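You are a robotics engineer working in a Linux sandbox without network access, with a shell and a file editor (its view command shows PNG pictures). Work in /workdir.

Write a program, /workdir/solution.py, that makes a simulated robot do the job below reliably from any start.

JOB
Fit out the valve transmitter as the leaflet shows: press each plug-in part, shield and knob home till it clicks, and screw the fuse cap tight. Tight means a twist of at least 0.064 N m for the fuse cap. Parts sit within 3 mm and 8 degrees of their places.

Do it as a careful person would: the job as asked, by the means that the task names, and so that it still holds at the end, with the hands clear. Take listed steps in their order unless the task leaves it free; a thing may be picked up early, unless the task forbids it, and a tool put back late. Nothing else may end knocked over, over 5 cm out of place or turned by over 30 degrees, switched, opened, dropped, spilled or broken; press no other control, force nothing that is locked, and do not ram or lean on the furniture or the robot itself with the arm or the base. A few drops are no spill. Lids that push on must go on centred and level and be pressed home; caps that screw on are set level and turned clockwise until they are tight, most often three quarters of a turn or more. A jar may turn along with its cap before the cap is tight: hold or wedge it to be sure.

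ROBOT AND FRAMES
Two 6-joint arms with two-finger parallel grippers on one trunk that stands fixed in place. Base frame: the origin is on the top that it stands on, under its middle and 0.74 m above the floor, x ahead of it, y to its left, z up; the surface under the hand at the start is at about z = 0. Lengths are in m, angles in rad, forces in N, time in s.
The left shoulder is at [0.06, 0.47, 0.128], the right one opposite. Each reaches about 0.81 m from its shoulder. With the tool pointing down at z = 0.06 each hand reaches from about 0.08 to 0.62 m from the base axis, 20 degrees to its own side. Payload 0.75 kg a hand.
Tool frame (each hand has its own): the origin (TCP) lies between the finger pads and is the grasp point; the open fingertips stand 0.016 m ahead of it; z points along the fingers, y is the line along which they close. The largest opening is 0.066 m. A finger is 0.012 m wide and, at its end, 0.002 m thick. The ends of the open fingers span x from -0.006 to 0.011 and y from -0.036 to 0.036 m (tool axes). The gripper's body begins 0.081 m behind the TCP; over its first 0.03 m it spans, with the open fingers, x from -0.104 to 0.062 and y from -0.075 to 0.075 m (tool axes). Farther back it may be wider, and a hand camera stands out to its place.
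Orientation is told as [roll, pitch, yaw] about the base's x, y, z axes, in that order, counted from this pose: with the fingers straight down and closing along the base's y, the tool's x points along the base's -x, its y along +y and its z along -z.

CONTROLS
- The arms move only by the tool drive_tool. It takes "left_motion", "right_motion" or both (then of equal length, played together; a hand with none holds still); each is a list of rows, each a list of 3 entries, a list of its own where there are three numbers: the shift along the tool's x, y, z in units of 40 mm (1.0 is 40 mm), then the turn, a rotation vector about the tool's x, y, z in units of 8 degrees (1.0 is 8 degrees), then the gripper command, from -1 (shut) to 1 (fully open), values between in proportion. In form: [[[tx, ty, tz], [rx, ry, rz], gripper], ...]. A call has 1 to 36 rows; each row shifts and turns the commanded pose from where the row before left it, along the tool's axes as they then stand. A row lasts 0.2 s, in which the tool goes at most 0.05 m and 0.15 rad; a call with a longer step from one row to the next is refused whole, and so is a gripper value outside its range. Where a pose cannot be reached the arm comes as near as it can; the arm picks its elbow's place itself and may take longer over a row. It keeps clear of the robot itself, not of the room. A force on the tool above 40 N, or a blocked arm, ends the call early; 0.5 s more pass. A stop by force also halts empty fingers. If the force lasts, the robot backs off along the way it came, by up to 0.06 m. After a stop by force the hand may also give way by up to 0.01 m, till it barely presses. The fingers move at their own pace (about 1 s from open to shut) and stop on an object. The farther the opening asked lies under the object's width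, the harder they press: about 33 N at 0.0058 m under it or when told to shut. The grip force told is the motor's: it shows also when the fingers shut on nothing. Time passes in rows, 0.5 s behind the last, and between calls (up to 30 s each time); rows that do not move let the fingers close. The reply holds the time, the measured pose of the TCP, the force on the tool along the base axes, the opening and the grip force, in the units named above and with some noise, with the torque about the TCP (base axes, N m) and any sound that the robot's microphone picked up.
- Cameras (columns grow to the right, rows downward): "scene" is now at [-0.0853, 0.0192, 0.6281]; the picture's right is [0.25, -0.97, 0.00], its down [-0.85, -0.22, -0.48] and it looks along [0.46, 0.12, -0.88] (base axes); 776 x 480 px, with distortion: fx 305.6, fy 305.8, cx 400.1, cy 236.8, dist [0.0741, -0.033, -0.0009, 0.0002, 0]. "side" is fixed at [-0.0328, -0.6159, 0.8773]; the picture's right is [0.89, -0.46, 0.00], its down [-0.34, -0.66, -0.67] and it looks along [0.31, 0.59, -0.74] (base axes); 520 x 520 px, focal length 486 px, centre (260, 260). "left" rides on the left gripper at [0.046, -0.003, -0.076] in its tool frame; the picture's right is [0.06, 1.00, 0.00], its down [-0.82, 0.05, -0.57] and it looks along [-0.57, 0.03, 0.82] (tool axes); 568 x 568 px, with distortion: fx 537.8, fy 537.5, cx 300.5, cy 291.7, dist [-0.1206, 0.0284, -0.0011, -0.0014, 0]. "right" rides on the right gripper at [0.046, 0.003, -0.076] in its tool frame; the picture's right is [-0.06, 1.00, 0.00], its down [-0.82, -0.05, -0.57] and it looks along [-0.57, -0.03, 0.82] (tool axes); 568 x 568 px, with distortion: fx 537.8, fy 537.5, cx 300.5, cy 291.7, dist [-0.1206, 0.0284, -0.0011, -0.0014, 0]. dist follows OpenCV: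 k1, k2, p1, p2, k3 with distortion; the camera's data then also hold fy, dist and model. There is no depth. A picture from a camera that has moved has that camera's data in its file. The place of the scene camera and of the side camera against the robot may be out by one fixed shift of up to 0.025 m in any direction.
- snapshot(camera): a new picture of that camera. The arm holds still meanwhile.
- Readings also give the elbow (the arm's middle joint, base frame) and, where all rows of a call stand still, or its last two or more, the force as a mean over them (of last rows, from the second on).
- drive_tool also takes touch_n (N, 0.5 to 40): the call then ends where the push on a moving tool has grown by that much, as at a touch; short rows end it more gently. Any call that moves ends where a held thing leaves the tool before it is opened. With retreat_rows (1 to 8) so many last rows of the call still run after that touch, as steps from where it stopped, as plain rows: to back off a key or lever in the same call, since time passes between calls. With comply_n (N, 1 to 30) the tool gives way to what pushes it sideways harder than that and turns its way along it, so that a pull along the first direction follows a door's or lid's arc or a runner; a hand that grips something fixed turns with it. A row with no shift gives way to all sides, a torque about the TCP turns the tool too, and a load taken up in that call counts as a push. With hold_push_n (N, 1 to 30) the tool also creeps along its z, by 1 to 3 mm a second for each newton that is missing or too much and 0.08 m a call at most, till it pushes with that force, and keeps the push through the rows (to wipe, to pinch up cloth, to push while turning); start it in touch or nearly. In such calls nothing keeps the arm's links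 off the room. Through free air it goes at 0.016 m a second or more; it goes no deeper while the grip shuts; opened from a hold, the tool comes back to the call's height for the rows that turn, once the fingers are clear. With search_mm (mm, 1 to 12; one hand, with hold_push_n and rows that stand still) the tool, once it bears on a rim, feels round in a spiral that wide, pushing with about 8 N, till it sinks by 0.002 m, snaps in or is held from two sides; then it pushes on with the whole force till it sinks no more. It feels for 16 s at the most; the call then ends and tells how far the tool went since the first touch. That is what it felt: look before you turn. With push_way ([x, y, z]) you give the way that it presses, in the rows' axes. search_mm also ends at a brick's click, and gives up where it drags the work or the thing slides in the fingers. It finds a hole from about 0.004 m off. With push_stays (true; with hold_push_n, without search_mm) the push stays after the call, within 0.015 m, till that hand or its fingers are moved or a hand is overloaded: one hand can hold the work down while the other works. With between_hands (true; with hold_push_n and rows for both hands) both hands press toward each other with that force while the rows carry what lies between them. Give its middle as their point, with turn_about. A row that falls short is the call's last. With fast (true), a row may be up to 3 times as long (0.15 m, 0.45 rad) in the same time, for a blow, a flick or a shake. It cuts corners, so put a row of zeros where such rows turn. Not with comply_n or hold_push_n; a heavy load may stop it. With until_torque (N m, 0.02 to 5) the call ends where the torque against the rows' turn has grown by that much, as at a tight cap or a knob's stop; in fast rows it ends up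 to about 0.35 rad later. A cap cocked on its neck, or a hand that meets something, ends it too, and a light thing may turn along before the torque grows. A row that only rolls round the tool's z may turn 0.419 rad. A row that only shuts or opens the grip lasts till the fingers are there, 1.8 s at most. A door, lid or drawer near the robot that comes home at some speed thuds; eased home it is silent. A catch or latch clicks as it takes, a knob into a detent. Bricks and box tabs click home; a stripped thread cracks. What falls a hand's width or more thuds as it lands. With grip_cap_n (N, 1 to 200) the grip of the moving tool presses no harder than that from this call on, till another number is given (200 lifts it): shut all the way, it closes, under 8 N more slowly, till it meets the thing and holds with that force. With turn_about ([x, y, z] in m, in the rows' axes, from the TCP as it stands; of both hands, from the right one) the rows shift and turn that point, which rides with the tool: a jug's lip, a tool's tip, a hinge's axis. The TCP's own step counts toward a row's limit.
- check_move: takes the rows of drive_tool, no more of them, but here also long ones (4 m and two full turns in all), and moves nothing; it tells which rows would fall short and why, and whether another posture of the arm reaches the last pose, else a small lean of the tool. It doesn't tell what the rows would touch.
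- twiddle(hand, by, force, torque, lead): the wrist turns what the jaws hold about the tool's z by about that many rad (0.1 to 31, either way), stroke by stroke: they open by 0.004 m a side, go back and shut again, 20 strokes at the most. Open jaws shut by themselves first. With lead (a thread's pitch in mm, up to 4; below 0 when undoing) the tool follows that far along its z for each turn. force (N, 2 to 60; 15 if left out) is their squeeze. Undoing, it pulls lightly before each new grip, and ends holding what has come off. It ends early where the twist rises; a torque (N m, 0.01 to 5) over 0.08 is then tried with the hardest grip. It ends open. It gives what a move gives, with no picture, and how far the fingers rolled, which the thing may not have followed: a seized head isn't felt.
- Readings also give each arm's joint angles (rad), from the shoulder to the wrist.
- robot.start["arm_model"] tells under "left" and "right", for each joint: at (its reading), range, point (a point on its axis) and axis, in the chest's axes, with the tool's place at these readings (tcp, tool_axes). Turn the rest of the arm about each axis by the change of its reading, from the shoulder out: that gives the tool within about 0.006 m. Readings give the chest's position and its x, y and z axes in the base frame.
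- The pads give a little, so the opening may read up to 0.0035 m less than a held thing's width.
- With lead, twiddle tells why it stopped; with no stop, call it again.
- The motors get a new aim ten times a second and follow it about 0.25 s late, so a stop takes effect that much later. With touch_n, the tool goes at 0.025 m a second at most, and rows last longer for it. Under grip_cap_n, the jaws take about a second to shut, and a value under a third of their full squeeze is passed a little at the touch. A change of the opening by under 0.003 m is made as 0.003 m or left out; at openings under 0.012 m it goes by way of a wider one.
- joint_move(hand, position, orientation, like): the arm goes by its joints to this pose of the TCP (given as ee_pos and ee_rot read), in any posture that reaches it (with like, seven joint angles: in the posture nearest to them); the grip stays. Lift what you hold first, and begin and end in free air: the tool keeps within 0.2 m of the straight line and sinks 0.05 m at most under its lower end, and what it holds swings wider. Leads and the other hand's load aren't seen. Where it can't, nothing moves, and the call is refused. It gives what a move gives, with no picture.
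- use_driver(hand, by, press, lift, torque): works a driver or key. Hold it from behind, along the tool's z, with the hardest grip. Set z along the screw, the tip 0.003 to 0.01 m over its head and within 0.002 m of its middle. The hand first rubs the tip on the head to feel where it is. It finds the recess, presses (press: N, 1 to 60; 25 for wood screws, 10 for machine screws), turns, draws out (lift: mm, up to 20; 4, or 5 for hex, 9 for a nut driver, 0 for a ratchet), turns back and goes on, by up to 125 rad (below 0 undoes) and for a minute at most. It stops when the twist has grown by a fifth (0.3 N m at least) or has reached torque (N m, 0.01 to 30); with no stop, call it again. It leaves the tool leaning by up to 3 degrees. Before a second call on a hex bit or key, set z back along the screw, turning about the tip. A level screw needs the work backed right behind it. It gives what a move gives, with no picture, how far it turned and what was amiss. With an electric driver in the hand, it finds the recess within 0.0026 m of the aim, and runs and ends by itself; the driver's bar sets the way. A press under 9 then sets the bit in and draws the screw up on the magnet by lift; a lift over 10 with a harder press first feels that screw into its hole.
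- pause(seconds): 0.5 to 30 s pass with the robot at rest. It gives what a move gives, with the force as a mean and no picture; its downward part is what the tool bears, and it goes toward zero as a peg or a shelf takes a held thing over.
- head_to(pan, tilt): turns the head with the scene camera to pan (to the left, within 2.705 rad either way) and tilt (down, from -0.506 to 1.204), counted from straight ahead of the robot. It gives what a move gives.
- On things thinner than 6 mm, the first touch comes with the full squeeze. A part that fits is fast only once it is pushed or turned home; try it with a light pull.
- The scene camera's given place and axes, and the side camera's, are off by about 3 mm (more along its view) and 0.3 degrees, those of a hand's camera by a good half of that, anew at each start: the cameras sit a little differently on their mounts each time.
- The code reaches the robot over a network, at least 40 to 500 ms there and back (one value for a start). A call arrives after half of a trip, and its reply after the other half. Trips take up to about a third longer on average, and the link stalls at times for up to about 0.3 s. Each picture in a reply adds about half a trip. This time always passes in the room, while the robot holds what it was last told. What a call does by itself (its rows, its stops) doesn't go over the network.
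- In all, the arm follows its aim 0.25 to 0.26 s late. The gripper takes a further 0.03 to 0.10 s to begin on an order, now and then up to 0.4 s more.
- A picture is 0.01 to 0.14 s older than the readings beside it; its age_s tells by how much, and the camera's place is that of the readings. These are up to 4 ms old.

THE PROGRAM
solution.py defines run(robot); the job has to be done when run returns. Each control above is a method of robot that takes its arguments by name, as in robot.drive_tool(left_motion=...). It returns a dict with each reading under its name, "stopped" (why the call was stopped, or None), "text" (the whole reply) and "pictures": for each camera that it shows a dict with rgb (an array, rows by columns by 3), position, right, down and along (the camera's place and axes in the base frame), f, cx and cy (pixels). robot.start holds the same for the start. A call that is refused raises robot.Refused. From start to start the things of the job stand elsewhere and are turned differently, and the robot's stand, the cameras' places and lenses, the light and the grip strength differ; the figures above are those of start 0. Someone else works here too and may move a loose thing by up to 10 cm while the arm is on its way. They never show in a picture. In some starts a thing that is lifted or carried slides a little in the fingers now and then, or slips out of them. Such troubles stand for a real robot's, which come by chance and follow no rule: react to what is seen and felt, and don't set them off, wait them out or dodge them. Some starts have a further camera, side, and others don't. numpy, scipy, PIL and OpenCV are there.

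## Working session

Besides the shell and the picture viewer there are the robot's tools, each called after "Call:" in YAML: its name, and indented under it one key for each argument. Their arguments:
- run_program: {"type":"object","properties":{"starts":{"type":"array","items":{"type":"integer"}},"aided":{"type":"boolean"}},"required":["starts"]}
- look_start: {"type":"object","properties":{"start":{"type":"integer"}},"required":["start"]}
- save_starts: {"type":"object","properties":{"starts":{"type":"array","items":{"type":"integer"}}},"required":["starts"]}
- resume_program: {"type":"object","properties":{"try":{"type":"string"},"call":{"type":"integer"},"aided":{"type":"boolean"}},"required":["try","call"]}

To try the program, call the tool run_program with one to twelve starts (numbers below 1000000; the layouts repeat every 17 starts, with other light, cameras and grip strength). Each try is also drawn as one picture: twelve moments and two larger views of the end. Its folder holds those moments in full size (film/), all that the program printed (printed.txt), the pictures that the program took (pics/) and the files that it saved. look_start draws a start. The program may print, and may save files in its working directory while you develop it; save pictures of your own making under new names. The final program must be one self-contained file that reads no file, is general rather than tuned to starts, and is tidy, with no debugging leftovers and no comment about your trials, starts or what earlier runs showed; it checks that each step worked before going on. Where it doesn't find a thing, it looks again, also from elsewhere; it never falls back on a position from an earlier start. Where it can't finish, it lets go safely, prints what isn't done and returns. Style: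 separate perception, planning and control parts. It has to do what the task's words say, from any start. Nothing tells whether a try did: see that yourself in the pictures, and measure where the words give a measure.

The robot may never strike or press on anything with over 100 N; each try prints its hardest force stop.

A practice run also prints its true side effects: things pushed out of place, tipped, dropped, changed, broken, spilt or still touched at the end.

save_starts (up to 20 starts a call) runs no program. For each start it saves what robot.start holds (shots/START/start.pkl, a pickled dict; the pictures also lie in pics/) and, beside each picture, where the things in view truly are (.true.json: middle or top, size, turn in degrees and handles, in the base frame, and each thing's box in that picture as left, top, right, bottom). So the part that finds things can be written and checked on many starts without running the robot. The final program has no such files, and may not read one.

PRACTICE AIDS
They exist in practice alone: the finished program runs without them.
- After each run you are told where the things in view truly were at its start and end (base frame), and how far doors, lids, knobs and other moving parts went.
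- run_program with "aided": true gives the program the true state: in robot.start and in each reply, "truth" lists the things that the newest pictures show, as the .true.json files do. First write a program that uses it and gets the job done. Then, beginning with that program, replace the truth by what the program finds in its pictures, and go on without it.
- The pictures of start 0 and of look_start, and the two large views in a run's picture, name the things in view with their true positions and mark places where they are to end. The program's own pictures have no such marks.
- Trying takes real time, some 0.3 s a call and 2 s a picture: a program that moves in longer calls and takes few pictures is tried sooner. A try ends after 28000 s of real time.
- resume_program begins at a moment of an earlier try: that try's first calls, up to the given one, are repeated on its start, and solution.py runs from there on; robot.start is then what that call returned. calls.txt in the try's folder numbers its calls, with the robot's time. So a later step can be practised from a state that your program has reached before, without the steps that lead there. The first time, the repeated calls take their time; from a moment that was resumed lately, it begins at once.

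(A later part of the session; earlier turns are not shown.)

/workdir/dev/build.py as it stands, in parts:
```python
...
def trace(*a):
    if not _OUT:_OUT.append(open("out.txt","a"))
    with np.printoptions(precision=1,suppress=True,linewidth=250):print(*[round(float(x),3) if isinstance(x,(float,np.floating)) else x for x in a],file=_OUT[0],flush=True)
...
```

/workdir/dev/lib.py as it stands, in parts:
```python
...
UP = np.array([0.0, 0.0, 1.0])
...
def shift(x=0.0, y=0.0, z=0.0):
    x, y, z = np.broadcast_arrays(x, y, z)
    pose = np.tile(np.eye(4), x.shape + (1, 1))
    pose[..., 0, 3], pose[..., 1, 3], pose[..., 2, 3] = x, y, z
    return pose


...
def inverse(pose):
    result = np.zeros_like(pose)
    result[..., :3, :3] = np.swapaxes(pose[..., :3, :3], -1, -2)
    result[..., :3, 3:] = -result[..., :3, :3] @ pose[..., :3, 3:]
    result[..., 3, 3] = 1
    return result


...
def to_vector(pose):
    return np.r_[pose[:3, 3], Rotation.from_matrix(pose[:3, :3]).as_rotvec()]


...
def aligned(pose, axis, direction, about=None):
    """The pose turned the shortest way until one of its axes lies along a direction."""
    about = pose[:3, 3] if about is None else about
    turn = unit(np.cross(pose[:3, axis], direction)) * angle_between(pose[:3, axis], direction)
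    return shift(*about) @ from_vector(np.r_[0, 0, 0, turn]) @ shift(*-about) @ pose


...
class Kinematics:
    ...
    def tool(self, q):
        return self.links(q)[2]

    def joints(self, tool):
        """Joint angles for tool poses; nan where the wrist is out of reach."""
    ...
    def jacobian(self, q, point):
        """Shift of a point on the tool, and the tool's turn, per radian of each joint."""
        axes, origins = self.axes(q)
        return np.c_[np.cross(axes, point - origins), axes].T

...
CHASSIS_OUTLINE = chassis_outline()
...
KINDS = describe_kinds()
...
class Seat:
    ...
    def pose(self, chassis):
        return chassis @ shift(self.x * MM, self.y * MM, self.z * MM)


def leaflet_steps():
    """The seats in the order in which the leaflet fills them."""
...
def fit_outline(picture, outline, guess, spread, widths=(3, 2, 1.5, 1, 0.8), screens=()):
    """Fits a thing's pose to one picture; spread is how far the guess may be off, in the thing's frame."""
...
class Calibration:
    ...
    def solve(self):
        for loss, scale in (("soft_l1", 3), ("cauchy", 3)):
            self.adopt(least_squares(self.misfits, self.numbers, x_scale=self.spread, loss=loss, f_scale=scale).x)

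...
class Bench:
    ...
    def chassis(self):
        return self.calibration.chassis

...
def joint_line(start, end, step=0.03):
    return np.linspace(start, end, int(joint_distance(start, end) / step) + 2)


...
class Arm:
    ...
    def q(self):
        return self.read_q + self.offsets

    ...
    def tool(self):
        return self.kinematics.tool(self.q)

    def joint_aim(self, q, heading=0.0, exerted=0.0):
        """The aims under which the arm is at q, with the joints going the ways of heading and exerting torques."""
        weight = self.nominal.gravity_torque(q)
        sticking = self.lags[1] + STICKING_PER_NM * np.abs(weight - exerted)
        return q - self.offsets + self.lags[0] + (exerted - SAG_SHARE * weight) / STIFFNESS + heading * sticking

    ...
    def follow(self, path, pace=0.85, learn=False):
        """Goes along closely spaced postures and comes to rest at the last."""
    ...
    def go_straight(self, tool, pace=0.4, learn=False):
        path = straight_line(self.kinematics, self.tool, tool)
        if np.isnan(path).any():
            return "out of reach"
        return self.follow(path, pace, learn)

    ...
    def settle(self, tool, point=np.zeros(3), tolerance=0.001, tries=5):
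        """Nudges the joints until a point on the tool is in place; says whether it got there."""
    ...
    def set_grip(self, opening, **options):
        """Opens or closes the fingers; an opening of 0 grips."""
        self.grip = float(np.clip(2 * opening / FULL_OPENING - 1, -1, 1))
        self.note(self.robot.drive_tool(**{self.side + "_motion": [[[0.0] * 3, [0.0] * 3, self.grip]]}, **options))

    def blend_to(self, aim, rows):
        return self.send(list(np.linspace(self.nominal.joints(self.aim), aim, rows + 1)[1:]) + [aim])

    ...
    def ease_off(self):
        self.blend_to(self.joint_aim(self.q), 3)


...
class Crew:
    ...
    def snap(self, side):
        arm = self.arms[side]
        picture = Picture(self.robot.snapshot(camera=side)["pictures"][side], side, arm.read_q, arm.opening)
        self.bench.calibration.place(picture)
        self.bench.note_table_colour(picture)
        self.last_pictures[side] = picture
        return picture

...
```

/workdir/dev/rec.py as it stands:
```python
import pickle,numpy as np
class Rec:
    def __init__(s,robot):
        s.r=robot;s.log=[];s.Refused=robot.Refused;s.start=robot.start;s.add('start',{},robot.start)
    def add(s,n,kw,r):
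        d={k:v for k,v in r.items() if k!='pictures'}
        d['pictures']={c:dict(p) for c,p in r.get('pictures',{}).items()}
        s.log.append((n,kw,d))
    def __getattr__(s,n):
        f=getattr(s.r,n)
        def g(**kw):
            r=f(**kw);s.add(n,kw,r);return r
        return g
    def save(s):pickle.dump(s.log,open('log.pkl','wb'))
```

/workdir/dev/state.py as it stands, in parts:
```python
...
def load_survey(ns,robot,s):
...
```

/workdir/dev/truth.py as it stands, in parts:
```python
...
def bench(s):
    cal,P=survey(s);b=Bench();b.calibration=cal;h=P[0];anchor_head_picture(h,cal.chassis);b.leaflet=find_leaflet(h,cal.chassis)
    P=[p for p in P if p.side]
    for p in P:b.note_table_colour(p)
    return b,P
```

```bash
cd /workdir; cat src/t_crew.py dev/x7.py dev/x8.py dev/state.py dev/build.py
```

```text
# ======================================================================
# Control: moving about and looking
# ======================================================================

PARKED = {"left": np.array([0.0, -0.35, 1.55, 0, 1.7, 0]), "right": np.array([-0.3, -0.35, 1.55, 0, 1.7, 0])}


class Trouble(Exception):
    """A step did not work out."""


class Crew:
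    """Both arms, with their cameras, at the bench."""

    def __init__(self, robot):
        self.robot = robot
        self.bench = Bench()
        self.arms = {side: Arm(robot, side) for side in SIDES}
        self.last_pictures = {}

    def space(self, side, without=None):
        arm, other = self.arms[side], self.arms[OTHER_SIDE[side]]
        table_height = 0.0 if self.bench.surveyed else UNKNOWN_HEIGHT
        return FreeSpace(arm.kinematics, arm.offsets, table_height, self.bench.solids(without), other.q)

    def travel(self, side, goal, load=NO_LOAD, without=None):
        arm = self.arms[side]
        for _ in range(3):
            space = self.space(side, without)
            start = np.clip(arm.q, space.low + 0.002, space.high - 0.002)
            corners = PathFinder(space, start, goal, arm.opening, load).find()
            if corners is None:
                raise Trouble("no free way for the %s arm" % side)
            stopped = arm.follow(np.concatenate([joint_line(a, b) for a, b in zip(corners, corners[1:])]))
            trace("travel", side, len(corners), stopped, (arm.q - goal) * 1e3)
            if not stopped and np.abs(arm.q - goal).max() < 0.04:
                return
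            arm.relax()
        raise Trouble("the %s arm does not get through" % side)

    def park(self, side):
        if joint_distance(self.arms[side].q, PARKED[side]) > 0.15:
            self.travel(side, PARKED[side])

    def snap(self, side):
        arm = self.arms[side]
        picture = Picture(self.robot.snapshot(camera=side)["pictures"][side], side, arm.read_q, arm.opening)
        self.bench.calibration.place(picture)
        self.bench.note_table_colour(picture)
        self.last_pictures[side] = picture
        return picture

    def tour(self, side, postures):
        """Takes a picture in each of the postures that the arm gets to."""
        pictures = []
        for q in nearest_first(self.arms[side].q, postures):
            try:
                self.park(OTHER_SIDE[side])
                self.travel(side, q)
                pictures.append(self.snap(side))
            except Trouble:
                continue
        return pictures

    def head_picture(self, pan, tilt):
        self.robot.head_to(pan=pan, tilt=tilt)
        return Picture(self.robot.snapshot(camera="scene")["pictures"]["scene"])

    def find_fixtures(self):
        """Finds the chassis and the leaflet with the head's camera."""
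        mounts = {side: inverse(arm.read_pose) @ camera_pose(self.robot.start["pictures"][side])
                  for side, arm in self.arms.items()}
        for side, arm in self.arms.items():
            arm.relax()
            self.park(side)
        for pan, tilt in ((0.04, 0.85), (0.25, 0.95), (-0.2, 0.75), (0.0, 1.05)):
            picture = self.head_picture(pan, tilt)
            chassis = find_chassis(picture)
            if chassis is None:
                continue
            anchor_head_picture(picture, chassis)
            leaflet = find_leaflet(picture, chassis)
            if leaflet is not None:
                self.bench.calibration, self.bench.leaflet = Calibration(mounts, chassis), leaflet
                return
        raise Trouble("the transmitter and its leaflet are not to be seen")

    def calibrate(self):
        """Looks at the chassis from many sides to learn where the hands really are; gives the pictures."""
        bench, pictures, lacking = self.bench, [], SIDES
        leaflet_from_chassis = inverse(bench.chassis) @ bench.leaflet
        for _ in range(3):
            for side in lacking:
                taken = [PARKED[side]] + [picture.read_q for picture in pictures if picture.side == side]
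                self.park(OTHER_SIDE[side])
                views = calibration_views(self.space(side), bench.calibration.mounts[side], bench.chassis, 9, taken)
                pictures += self.tour(side, views)
            agreeing = bench.calibration.learn(pictures)
            trace("calibration", agreeing, to_vector(bench.chassis) * 1e3, bench.calibration.numbers[3:] * 1e3)
            lacking = [side for side in SIDES if agreeing[side] < 7]
            if not lacking:
                bench.leaflet = bench.chassis @ leaflet_from_chassis
                for side, arm in self.arms.items():
                    arm.offsets, arm.kinematics = bench.calibration.offsets[side], bench.calibration.kinematics[side]
                return pictures
        raise Trouble("the hand cameras do not agree on where the transmitter is")

    def scan(self, points, times, earlier=()):
        """Takes pictures from above until each of the points has been seen so many times."""
        bench, views, sights = self.bench, [], []
        wanted = np.full(len(points), times)
        for picture in earlier:
            wanted -= in_sight(picture, picture.pose[None], points, bench.screens())[0]
        targets = np.unique(np.round(points[:, :2] / 0.08), axis=0) * 0.08
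        cameras = np.concatenate([camera_ring((x, y, 0), (0.33,), (0, 20), 4, 6) for x, y in targets])
        for side in SIDES:
            arm = self.arms[side]
            space = FreeSpace(arm.kinematics, arm.offsets, UNKNOWN_HEIGHT, bench.solids(), PARKED[OTHER_SIDE[side]])
            own = cameras[cameras[:, Y, 3] * np.sign(SHOULDER[side][Y]) > -0.05]
            poses, postures = reachable_views(space, bench.calibration.mounts[side], own)
            views += [(pose, (side, q)) for pose, q in zip(poses, postures)]
            lens = self.last_pictures[side]
            lens.opening = FULL_OPENING
            lens.block_fingers(bench.calibration.mounts[side])
            sights.append(in_sight(lens, poses, points, bench.screens()))
        chosen = covering_views(views, np.concatenate(sights), wanted, 8)
        order = sorted(SIDES, key=lambda side: -joint_distance(self.arms[side].q, PARKED[side]))
        return [picture for side in order for picture in self.tour(side, [q for s, q in chosen if s == side])]
import sys;sys.path.insert(0,'/workdir/dev')
from rec import Rec
import state
def shot(name,p,items):
    im=cv2.resize((255*(p.rgb/255)**0.7).astype('u1'),None,fx=1,fy=1);im[p.blocked]=im[p.blocked]//2+np.array([0,0,60],'u1')
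    for o,W,col in items:
        for u in edge_samples(p,o,W)[1]:cv2.circle(im,tuple(np.round(u*16).astype(int)),14,col,-1,cv2.LINE_AA,4)
    cv2.imwrite(name+'.png',im[...,::-1])
def say(a,tag):
    r=a.reply;trace(tag,'t',r['time'],'F',np.array(r.get(a.side+'_mean force',r[a.side+'_force'])),'open',a.opening*1e3,r[a.side+'_grasp_force'])
def take(c,k,dstpose,depth,n,low,only=None):
    b=c.bench;best=(np.inf,)
    G=grasps_of(k,low,k.lies)
    if k.name=='fuse cap':G=Grasps((shift(z=0.024)@FINGERS_DOWN)[None],np.array([0.0255]),np.array([1.]))
    for part in [p for p in b.parts if p.kind is k and p.posture!='fitted' and (only is None or p is only)]:
        for side in SIDES:
            a=c.arms[side];sp=FreeSpace(a.kinematics,a.offsets,0,b.solids(part),PARKED[OTHER_SIDE[side]])
            A=access(sp,k,part.pose,G);B=access(sp,k,dstpose,G,depth+0.015);cost=A.costs+B.costs+G.costs;i=cost.argmin()
            if cost[i]<best[0]:best=(cost[i],side,part,G[i],A.poses[i],A.openings[i],B.poses[i],B.openings[i])
    if len(best)==1:trace('NONE',k.name);return
    _,side,part,g,src,op,dst,op2=best;a=c.arms[side];trace('=====',n,k.name,side,best[0],'tau',np.degrees(np.arctan2(g.poses[2,0],-g.poses[2,2])),g.poses[:3,3]*1e3,op*1e3,op2*1e3)
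    c.park(OTHER_SIDE[side]);a.set_grip(op);part.pose=src
    c.travel(side,a.kinematics.joints(shift(z=RISE)@src@g.poses),without=part)
    p=c.snap(side);pose,seen=fit_views([p],k.outline,src,resting_prior(part,0.003,0.04),(4,3,2,1.4,1),b.screens())
    shot(f'{n}a',p,[(k.outline,seen[0],(0,255,0))]);trace('refit',to_vector(inverse(src)@pose)*1e3,edge_evidence(p,k.outline,seen[0]).mean())
    part.pose=seen[0];T=part.pose@g.poses
    a.go_straight(shift(z=0.012)@T,0.3,True);a.go_straight(T,0.2,True);a.settle(T,tolerance=0.0013,tries=3)
    a.set_grip(0);say(a,'shut');H=inverse(a.tool)@part.pose
    mid=(H@np.r_[0,0,g.poses[2,3],1]);H=shift(y=-mid[1])@aligned(H,Z,unit(H[:3,2]*(1,0,1)),mid[:3])
    a.go_straight(shift(z=RISE+0.01)@T)
    def inhand(tag,H):
        p=c.snap(side);p.opening=g.widths;p.block_fingers(b.calibration.mounts[side])
        W=fit_views([p],k.outline,a.tool@H,pose_prior(k,a.tool@H,a.tool,(0.001,0.0005,0.001,0.01,0.015,0.01)),(4,3,2,1.4,1),slack=np.array([1e-4]*3+[5e-4]*3))[0]
        trace(tag,'inhand',to_vector(inverse(a.tool@H)@W)*1e3,edge_evidence(p,k.outline,W).mean(),len(edge_evidence(p,k.outline,W)))
        return p,inverse(a.tool)@W
    p,H=inhand('lift',H);shot(f'{n}b',p,[(k.outline,a.tool@H,(0,255,0))])
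    load=part_balls(k,H);hover=shift(z=depth+0.004)@dst
    c.travel(side,a.kinematics.joints(shift(z=0.012)@hover@inverse(H)),load,without=part)
    p,H=inhand('hover',H);f=fit_outline(p,CHASSIS_OUTLINE,b.chassis,[0.001]*3+[0.003]*3,(3,2,1.5,1),[(k.outline,a.tool@H)]+[(o.kind.outline,o.pose) for o in b.parts if o.posture=='fitted'])
    fix=f.pose@inverse(b.chassis);trace('chassis',((fix@dst)-dst)[:3,3]*1e3,f.agreement,f.count);shot(f'{n}c',p,[(k.outline,a.tool@H,(0,255,0)),(CHASSIS_OUTLINE,f.pose,(255,0,255))])
    a.go_straight(hover@inverse(H),0.2,True)
    return a,part,H,dst,op2

def where(a,H,dst,tag):v=to_vector(inverse(dst)@a.tool@H);trace(tag,v*1e3,'F',np.array(a.reply.get(a.side+'_mean force',a.reply[a.side+'_force'])));return v[2]
def sink(a,H,dst,depth,clicks,most=12):
    a.sounds=[];at=lambda z:shift(z=z)@dst@inverse(H)
    a.go_straight(at(depth+0.003),0.15,True);a.settle(at(depth+0.003),H[:3,3]);where(a,H,dst,'hover')
    a.go_straight(at(depth-0.003),0.1);z=where(a,H,dst,'enter');F=0;free=z<depth-0.0015
    while not any('snap' in s for s in a.sounds):
        if z<0.0015 and not clicks or F>(28 if z<0.0035 else most):break
        if free and z>0.004:a.go_straight(at(max(z-0.009,0.001)),0.12)
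        else:a.push(at(z-0.0015),dst[:3,3],F)
        z0,z=z,where(a,H,dst,'free' if free and z>0.004 else 'push %d'%F)
        if z0-z<0.001:F+=3;free=False
    a.ease_off();return where(a,H,dst,'eased')
def do(c,seat,n):
    b=c.bench;k=KINDS[seat.kind]
    low=seat.depth/MM+2 if k.name in('coil','output valve','small valve','relay','fuse') or 'crystal' in k.name else 3
    r=take(c,k,seat.pose(b.chassis),seat.lift,n,low)
    if r is None:return
    a,part,H,dst,op2=r
    z=sink(a,H,dst,seat.depth,seat.clicks,6 if k.name in('cooler','fuse cap') else 12)
    if k.name=='fuse cap':
        a.note(c.robot.twiddle(hand=a.side,by=3.0,force=15,lead=2.0));trace(a.reply['text']);where(a,H,dst,'tw');shot('tw1',c.snap(a.side),[])
        for i in range(2):a.note(c.robot.twiddle(hand=a.side,by=12.0,force=25,lead=2.0,torque=0.1));trace(a.reply['text'][:400]);where(a,H,dst,'tw');shot('tw%d'%(i+2),c.snap(a.side),[])
        a.relax()
    a.set_grip(op2);part.pose=dst;part.posture='fitted'
    a.go_straight(shift(z=0.04)@a.tool)
    p=c.snap(a.side);shot(f'{n}d',p,[(k.outline,dst,(0,255,0))])
    if k.name=='cooler':
        a.set_grip(0.006);T=shift(z=0.018+0.016)@aligned(shift(*dst[:3,3])@make_pose(a.tool[:3,:3],np.zeros(3)),Z,-UP)@shift(x=-0.003);H=inverse(T)@dst
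        a.go_straight(shift(z=0.012)@T,0.3,True);a.settle(shift(z=0.012)@T);a.go_straight(shift(z=0.001)@T,0.1);z=where(a,H,dst,'top')
        for F in(2,5,8,11,14,17,20,24):a.push(shift(z=-0.0005)@a.tool,dst[:3,3],F);where(a,H,dst,'toppush %d'%F)
        a.ease_off();a.go_straight(shift(z=0.03)@a.tool)
def run(robot):
    robot=Rec(robot)
    try:
        c=state.load_survey(globals(),robot,7);S=leaflet_steps()
        for n in STEPS:
            try:do(c,S[n],n)
            except Trouble as e:trace('TROUBLE',e);break
        for s in SIDES:c.park(s)
    finally:robot.save()
STEPS=[1,3,12,13]
import sys;sys.path.insert(0,'/workdir/dev')
from rec import Rec
import state
def run(robot):
    robot=Rec(robot)
    try:
        c=state.load_survey(globals(),robot,7);a=c.arms['left'];S=leaflet_steps()[13];dst=S.pose(c.bench.chassis)
        a.set_grip(0.032)
        T=a.tool;T=aligned(T,Z,-UP);T[:3,3]=dst[:3,3]+(0,0,0.0066+0.034)
        a.go_straight(T,0.2,True);q=a.kinematics.joints(T);q[5]=-2.8;a.follow(joint_line(a.q,q));T=a.kinematics.tool(q);a.settle(T,tolerance=0.0006)
        a.set_grip(0,grip_cap_n=20);trace('open',a.opening*1e3,a.reply['left_grasp_force']);tot=0
        h=np.r_[0,0,0,0,0,1.]
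        for stroke in range(3):
          while q[5]<2.8:
            step=0.25 if tot<2 else 0.1
            q=a.kinematics.joints(shift(z=-0.0015*step/6.28)@a.kinematics.tool(q));q[5]+=step;tot+=step
            a.blend_to(a.joint_aim(q,h),2);r=a.reply
            trace('%.2f'%tot,'lag',(q[5]-a.q[5])*1e3,'Tz',r['left_torque'][2],'F',np.array(r['left_force']),(a.tool[:3,3]-dst[:3,3])*1e3,a.opening*1e3)
            if a.sounds or tot>9:return
          a.set_grip(0.032);q[5]=-2.8;a.follow(joint_line(a.q,q));a.settle(a.kinematics.tool(q),tolerance=0.0006);a.set_grip(0)
    finally:robot.save()
import pickle,numpy as np
def load_survey(ns,robot,s):
    import sys;sys.path.insert(0,'/workdir/dev');import truth
    b,P=truth.bench(s);F=pickle.load(open(f'/workdir/tmp/d{s}.pkl','rb'))[0]
    c=ns['Crew'](robot);cal=ns['Calibration'](b.calibration.given_mounts,b.calibration.first_chassis);cal.adopt(b.calibration.numbers);cal.sightings=b.calibration.sightings
    c.bench.calibration=cal;c.bench.leaflet=b.leaflet;c.bench.surveyed=True;c.bench.table_colours=b.table_colours
    c.bench.parts=[ns['Part'](ns['KINDS'][p.kind.name],p.pose,p.posture,p.score) for p in F]
    for p in c.bench.parts:
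        if p.kind.name=='shield':
            o=min([o for o in truth.truth(s) if o[0]=='shield'],key=lambda o:np.linalg.norm(o[1]-p.middle))
            if np.cos(np.arctan2(p.pose[1,2],p.pose[0,2])-np.radians(o[2]['yaw']))<-0.5:p.pose=p.pose@ns['end_for_end'](p.kind)
    for side,a in c.arms.items():a.offsets=cal.offsets[side];a.kinematics=cal.kinematics[side];a.relax();a.grip=-1.0 if robot.start[side+'_grasp_force']>3 else min(a.opening/0.033-1,1.0)
    return c
import glob,sys,ast
TRACE='''

import time as _time
_OUT=[]
def trace(*a):
    if not _OUT:_OUT.append(open("out.txt","a"))
    with np.printoptions(precision=1,suppress=True,linewidth=250):print(*[round(float(x),3) if isinstance(x,(float,np.floating)) else x for x in a],file=_OUT[0],flush=True)
'''
def source():
    return ''.join(open(f).read() for f in sorted(glob.glob('/workdir/src/[a-z]_*.py')))
def strip(s):
    lines=s.split('\n');drop=set()
    for n in ast.walk(ast.parse(s)):
        if isinstance(n,ast.Expr) and isinstance(n.value,ast.Call) and getattr(n.value.func,'id','')=='trace':drop|=set(range(n.lineno-1,n.end_lineno))
    return '\n'.join(l for i,l in enumerate(lines) if i not in drop)
if __name__=='__main__':
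    s=source()
    open('/workdir/dev/lib.py','w').write(s+'\n\nVERBOSE=[]\ndef trace(*a):\n    if VERBOSE:\n        with np.printoptions(precision=1,suppress=True,linewidth=250):print(*[round(float(x),3) if isinstance(x,(float,np.floating)) else x for x in a])\n')
    if len(sys.argv)>1:
        open('/workdir/solution.py','w').write(strip(s) if sys.argv[1]=='final' else s+TRACE+'\n\n'+open(sys.argv[1]).read())
```

View /workdir/start0/pics/000_scene.png

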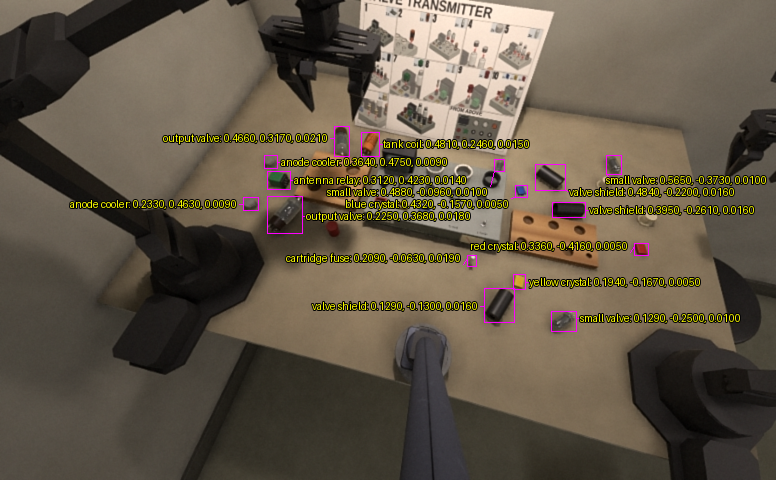

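```bash
cd /workdir; ls runs | tail -30; cat dev/truth.py dev/t23.py dev/v.py dev/rec.py dev/x4.py; cat runs/020_start7/out.txt | tail -30
```

```text
005_start1
006_start1
007_start1
008_start1
009_start1
010_start1
011_start1
012_start1
013_start0
013_start2
014_start3
014_start4
014_start5
014_start6
014_start7
014_start8
015_start4
016_start7
017_start10
017_start11
017_start12
017_start13
017_start14
017_start15
017_start16
017_start4
017_start9
018_start7
019_start7
020_start7
from data import *
import json
RUNS={0:(13,0),1:(12,1),2:(13,2),**{s:(14,s) for s in(3,5,6,7,8)},**{s:(17,s) for s in(4,9,10,11,12,13,14,15,16)}}
def survey(s):return pickle.load(open('/workdir/tmp/c%d_%d.pkl'%RUNS[s],'rb'))
NAMES={'anode cooler':'cooler','cartridge fuse':'fuse','tank coil':'coil','antenna relay':'relay','valve shield':'shield'}
def truth(s):
    out=[]
    for f in sorted(glob.glob(f'/workdir/shots/{s%17}/pics/*.true.json')):
        d=json.load(open(f));d=d if isinstance(d,list) else d.get('things',d)
        for t in d:
            if 'centre' not in t:continue
            n=NAMES.get(t['name'],t['name']);c=np.array(t['centre'])
            if not any(n==o[0] and np.linalg.norm(c-o[1])<0.004 for o in out):out.append((n,c,t))
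    return out
def bench(s):
    cal,P=survey(s);b=Bench();b.calibration=cal;h=P[0];anchor_head_picture(h,cal.chassis);b.leaflet=find_leaflet(h,cal.chassis)
    P=[p for p in P if p.side]
    for p in P:b.note_table_colour(p)
    return b,P
from truth import *
from mont import *
import sys
np.set_printoptions(precision=2,suppress=True,linewidth=200)
b,_=bench(7);P=pictures(int(sys.argv[1]))[-int(sys.argv[2]):];k=KINDS['fuse cap'];ims=[]
for p in P:
    b.calibration.place(p);W=b.chassis@shift(-0.012,0.124,0.017)
    f=fit_outline(p,CHASSIS_OUTLINE,b.chassis,[0.001]*3+[0.003]*3,(3,2,1.5,1),[(k.outline,W)]);W=f.pose@shift(-0.012,0.124,0.017)
    g=fit_outline(p,k.outline,W,[0.0003,0.0003,0.005,0.005,0.005,1e-4],(8,6,4,3,2,1.5,1));print(f.count,round(f.agreement,2),to_vector(inverse(f.pose@shift(-0.012,0.124,0))@g.pose)*1e3,round(g.agreement,2));ims.append(overlay(p,k.outline,g.pose))
mont(ims,4,scale=0.7)
import sys,glob,cv2
from mont import *
d=sorted(glob.glob('/workdir/runs/%s*'%sys.argv[1]))[0];F=[f for p in sys.argv[4:] for f in sorted(glob.glob(d+'/'+p+'.png'))]
mont([cv2.imread(f)[...,::-1] for f in F],int(sys.argv[2]),scale=float(sys.argv[3]),labels=[f.split('/')[-1][:-4] for f in F])
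import pickle,numpy as np
class Rec:
    def __init__(s,robot):
        s.r=robot;s.log=[];s.Refused=robot.Refused;s.start=robot.start;s.add('start',{},robot.start)
    def add(s,n,kw,r):
        d={k:v for k,v in r.items() if k!='pictures'}
        d['pictures']={c:dict(p) for c,p in r.get('pictures',{}).items()}
        s.log.append((n,kw,d))
    def __getattr__(s,n):
        f=getattr(s.r,n)
        def g(**kw):
            r=f(**kw);s.add(n,kw,r);return r
        return g
    def save(s):pickle.dump(s.log,open('log.pkl','wb'))
import sys;sys.path.insert(0,'/workdir/dev')
from rec import Rec
def run(robot):
    robot=Rec(robot)
    try:
        c=Crew(robot);c.find_fixtures();trace('leaflet',to_vector(inverse(c.bench.chassis)@c.bench.leaflet)*1e3,to_vector(c.bench.chassis)*1e3)
        P=c.calibrate();t=_time.time();P2=c.scan(c.bench.open_table(0.02),2,P);trace(len(P),len(P2),_time.time()-t)
        for s in SIDES:c.park(s)
    finally:robot.save()
6.20 lag 5.836 Tz 0.01 F [-0.4  1.1  0.3] [ 0.  -0.1 40.4] 24.9
6.30 lag 9.165 Tz 0.06 F [ 2.6 -2.7 -0.1] [ 0.  -0.1 40.4] 24.9
6.40 lag 7.692 Tz 0.04 F [ 2.3 -2.5  0.7] [ 0.  -0.1 40.2] 24.9
6.50 lag 7.746 Tz 0.03 F [-2.2  2.   0.3] [ 0.  -0.1 40.3] 24.9
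6.60 lag 12.164 Tz 0.06 F [-1.4  2.6  0.4] [-0.1 -0.1 40.3] 24.9
6.70 lag 6.031 Tz 0.01 F [ 2.2 -1.7 -0.4] [-0.1 -0.1 40.2] 24.9
6.80 lag 5.564 Tz 0.01 F [ 0.3 -1.4 -1.5] [-0.1 -0.1 40.1] 24.7
6.90 lag 10.088 Tz 0.04 F [ 0.4 -0.1 -0.7] [-0.1 -0.1 40.2] 24.7
7.00 lag 10.739 Tz 0.1 F [-0.6  1.3  0.7] [-0.3 -0.2 40.2] 24.7
7.10 lag 5.183 Tz 0.02 F [ 1.9 -2.8  0.2] [-0.3 -0.2 40.2] 24.7
7.20 lag 3.538 Tz -0.01 F [-0.8 -0.2  0.3] [-0.3 -0.2 40. ] 24.7
7.30 lag 5.947 Tz 0.01 F [ 1.2 -0.7  0.4] [-0.3 -0.2 40.1] 24.7
7.40 lag 14.137 Tz 0.06 F [ 3.2 -3.5  3.3] [-0.3 -0.1 40.1] 24.7
7.50 lag 10.009 Tz 0.03 F [-1.7  0.8  0.3] [-0.3 -0.1 40.1] 24.7
7.60 lag 8.234 Tz 0.06 F [-1.3  0.5  0. ] [-0.3 -0.1 40. ] 24.7
7.70 lag 3.083 Tz 0.05 F [-1.6  0.9  0.4] [-0.3  0.  39.9] 24.7
7.80 lag 9.238 Tz 0.03 F [ 1.6 -2.2 -0.1] [-0.3  0.  40. ] 24.7
7.90 lag 12.246 Tz 0.05 F [ 1.4 -3.1  0.5] [-0.3  0.  39.9] 24.7
8.00 lag 15.756 Tz 0.04 F [ 3.4 -3.4  3.4] [-0.3  0.  39.8] 24.7
8.10 lag 10.309 Tz 0.01 F [ 0.8 -0.9 -0.2] [-0.4  0.  39.9] 24.9
8.20 lag 10.21 Tz 0.02 F [ 2.2 -2.5 -0.5] [-0.4  0.1 39.8] 24.9
8.30 lag 9.532 Tz -0.01 F [ 0.6 -0.9 -0.1] [-0.3  0.1 39.8] 24.9
8.40 lag 11.225 Tz 0.05 F [-0.3 -1.9  0.1] [-0.3  0.1 39.8] 24.9
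8.50 lag 11.191 Tz 0.04 F [-2.9  2.6  1. ] [-0.3  0.1 39.7] 24.9
8.60 lag 13.123 Tz 0.07 F [-2.5  3.4 -2.7] [-0.2  0.1 39.7] 24.9
8.70 lag 11.729 Tz 0.01 F [ 2.4 -1.7 -1.1] [-0.1  0.4 39.6] 24.9
8.80 lag 12.545 Tz 0.08 F [-0.3  1.3  0.3] [-0.1  0.4 39.6] 24.9
8.90 lag 12.452 Tz 0.02 F [-1.9  0.2  0.4] [-0.1  0.4 39.6] 24.9
9.00 lag 9.372 Tz 0.02 F [-0.7 -1.4  0.4] [ 0.   0.4 39.6] 24.9
9.10 lag 7.974 Tz 0.03 F [-1.1 -0.3 -1.3] [ 0.   0.4 39.6] 24.9
```

```bash
cd /workdir; cat > dev/x9.py <<'EOF'
import sys;sys.path.insert(0,'/workdir/dev')
from rec import Rec
import state
def height(c,a,tag):
    b=c.bench;k=KINDS['fuse cap'];p=c.snap(a.side);W=b.chassis@shift(-0.012,0.124,0.017)
    f=fit_outline(p,CHASSIS_OUTLINE,b.chassis,[0.001]*3+[0.003]*3,(3,2,1.5,1),[(k.outline,W)]);W=f.pose@shift(-0.012,0.124,0.016)
    g=fit_outline(p,k.outline,W,[0.0003,0.0003,0.005,0.005,0.005,1e-4],(10,8,6,4,3,2,1.5,1));v=to_vector(inverse(f.pose@shift(-0.012,0.124,0))@g.pose)
    trace('HEIGHT',tag,v*1e3,g.agreement,[t for t in c.robot.log[-1][2].get('truth',[]) if 'cap' in str(t.get('name'))])
    cv2.imwrite('h%s.png'%tag,p.rgb[...,::-1])
def run(robot):
    robot=Rec(robot)
    try:
        c=state.load_survey(globals(),robot,7);a=c.arms['left'];S=leaflet_steps()[13];dst=S.pose(c.bench.chassis)
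        a.set_grip(0.032)
        T=a.tool;T=aligned(T,Z,-UP);T[:3,3]=dst[:3,3]+(0,0,0.0066+0.030)
        a.go_straight(T,0.2,True);q=a.kinematics.joints(T);q[5]=-2.8;a.follow(joint_line(a.q,q));T=a.kinematics.tool(q);a.settle(T,tolerance=0.0006)
        height(c,a,'0')
        a.set_grip(0,grip_cap_n=20);trace('open',a.opening*1e3,a.reply['left_grasp_force']);tot=0
        for stroke in range(5):
          while q[5]<2.8:
            step=0.15;tot+=step;q6=q[5]+step
            T=a.kinematics.tool(q);T[2,3]=a.tool[2,3]-0.0003;q=a.kinematics.joints(T);q[5]=q6
            J=a.kinematics.jacobian(q,dst[:3,3]);h=np.clip(np.linalg.solve(J,np.r_[-UP,0,0,0])/0.3,-1,1);h[5]=1
            a.blend_to(a.joint_aim(q,h,-2*J[Z]),2);r=a.reply
            trace('%.2f'%tot,'lag',(q[5]-a.q[5])*1e3,'Tz',r['left_torque'][2],'F',np.array(r['left_force']),(a.tool[:3,3]-dst[:3,3])*1e3,a.opening*1e3)
            if a.sounds:height(c,a,'s');return
          a.ease_off();a.set_grip(0.032);q[5]=-2.8;q=a.kinematics.joints(shift(z=0.001)@a.kinematics.tool(q));a.follow(joint_line(a.q,q));a.settle(a.kinematics.tool(q),tolerance=0.0006);height(c,a,str(stroke+1));a.set_grip(0)
    finally:robot.save()
EOF
export OMP_NUM_THREADS=1 OPENBLAS_NUM_THREADS=1; python dev/build.py dev/x9.py
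```

```text
(no output)
```

Call:
resume_program:
  try: "runs/019_start7"
  call: 217
  aided: true

```text
start 7: the program crashed; ended at 844 s after 225 calls; force stops 0; side effects: tx fuse cap is still touched; picture: runs/021_start7/film.png
truly, at the start (base frame, m): anode cooler middle [0.193, 0.178, 0.009], turned -111.0 degrees; anode cooler middle [0.593, 0.36, 0.009], turned -121.0 degrees; cartridge fuse middle [0.262, -0.468, 0.019], turned 165.0 degrees; output valve middle [0.488, 0.125, 0.018], turned -31.0 degrees; output valve middle [0.179, 0.001, 0.018], turned 17.0 degrees; tank coil middle [0.131, 0.261, 0.015], turned -173.0 degrees; antenna relay middle [0.516, 0.403, 0.014], turned 135.0 degrees; small valve middle [0.494, -0.251, 0.01], turned -154.0 degrees; valve shield middle [0.425, -0.234, 0.016], turned -110.0 degrees; small valve middle [0.53, -0.342, 0.01], turned 113.0 degrees; valve shield middle [0.147, -0.296, 0.016], turned 89.0 degrees; small valve middle [0.345, -0.432, 0.01], turned 2.0 degrees; valve shield middle [0.492, -0.108, 0.016], turned 57.0 degrees; red crystal middle [0.384, -0.357, 0.005], turned -50.0 degrees; yellow crystal middle [0.143, -0.193, 0.005], turned -105.0 degrees; blue crystal middle [0.465, -0.451, 0.005], turned 93.0 degrees
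truly, at the end (base frame, m): anode cooler middle [0.193, 0.178, 0.009], turned -111.0 degrees; anode cooler middle [0.404, 0.008, 0.153], turned -166.0 degrees; output valve middle [0.488, 0.125, 0.018], turned -31.0 degrees; output valve middle [0.404, 0.008, 0.102], turned -93.0 degrees; tank coil middle [0.131, 0.261, 0.015], turned -173.0 degrees; antenna relay middle [0.516, 0.403, 0.014], turned 135.0 degrees; small valve middle [0.494, -0.251, 0.01], turned -154.0 degrees; valve shield middle [0.425, -0.234, 0.016], turned -110.0 degrees; small valve middle [0.53, -0.342, 0.01], turned 113.0 degrees; valve shield middle [0.147, -0.296, 0.016], turned 89.0 degrees; small valve middle [0.345, -0.432, 0.01], turned 2.0 degrees; valve shield middle [0.492, -0.108, 0.016], turned 57.0 degrees; red crystal middle [0.384, -0.357, 0.005], turned -50.0 degrees; yellow crystal middle [0.143, -0.193, 0.005], turned -105.0 degrees; blue crystal middle [0.465, -0.451, 0.005], turned 93.0 degrees; fuse cap middle [0.336, 0.114, 0.081], turned -107.0 degrees
Traceback (most recent call last):
  File "solution.py", line 1951, in run
    a.blend_to(a.joint_aim(q,h,-2*J[Z]),2);r=a.reply
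    ~~~~~~~~~~^^^^^^^^^^^^^^^^^^^^^^^^^^^^
  File "solution.py", line 1776, in blend_to
    return self.send(list(np.linspace(self.nominal.joints(self.aim), aim, rows + 1)[1:]) + [aim])
           ~~~~~~~~~^^^^^^^^^^^^^^^^^^^^^^^^^^^^^^^^^^^^^^^^^^^^^^^^^^^^^^^^^^^^^^^^^^^^^^^^^^^^^
  File "solution.py", line 1708, in send
    self.note(self.robot.drive_tool(**{self.side + "_motion": rows}, **options))
              ~~~~~~~~~~~~~~~~~~~~~^^^^^^^^^^^^^^^^^^^^^^^^^^^^^^^^^^^^^^^^^^^^
  File "/workdir/dev/rec.py", line 12, in g
    r=f(**kw);s.add(n,kw,r);return r
Refused: row 1 steps farther than a row can; nothing moved
```

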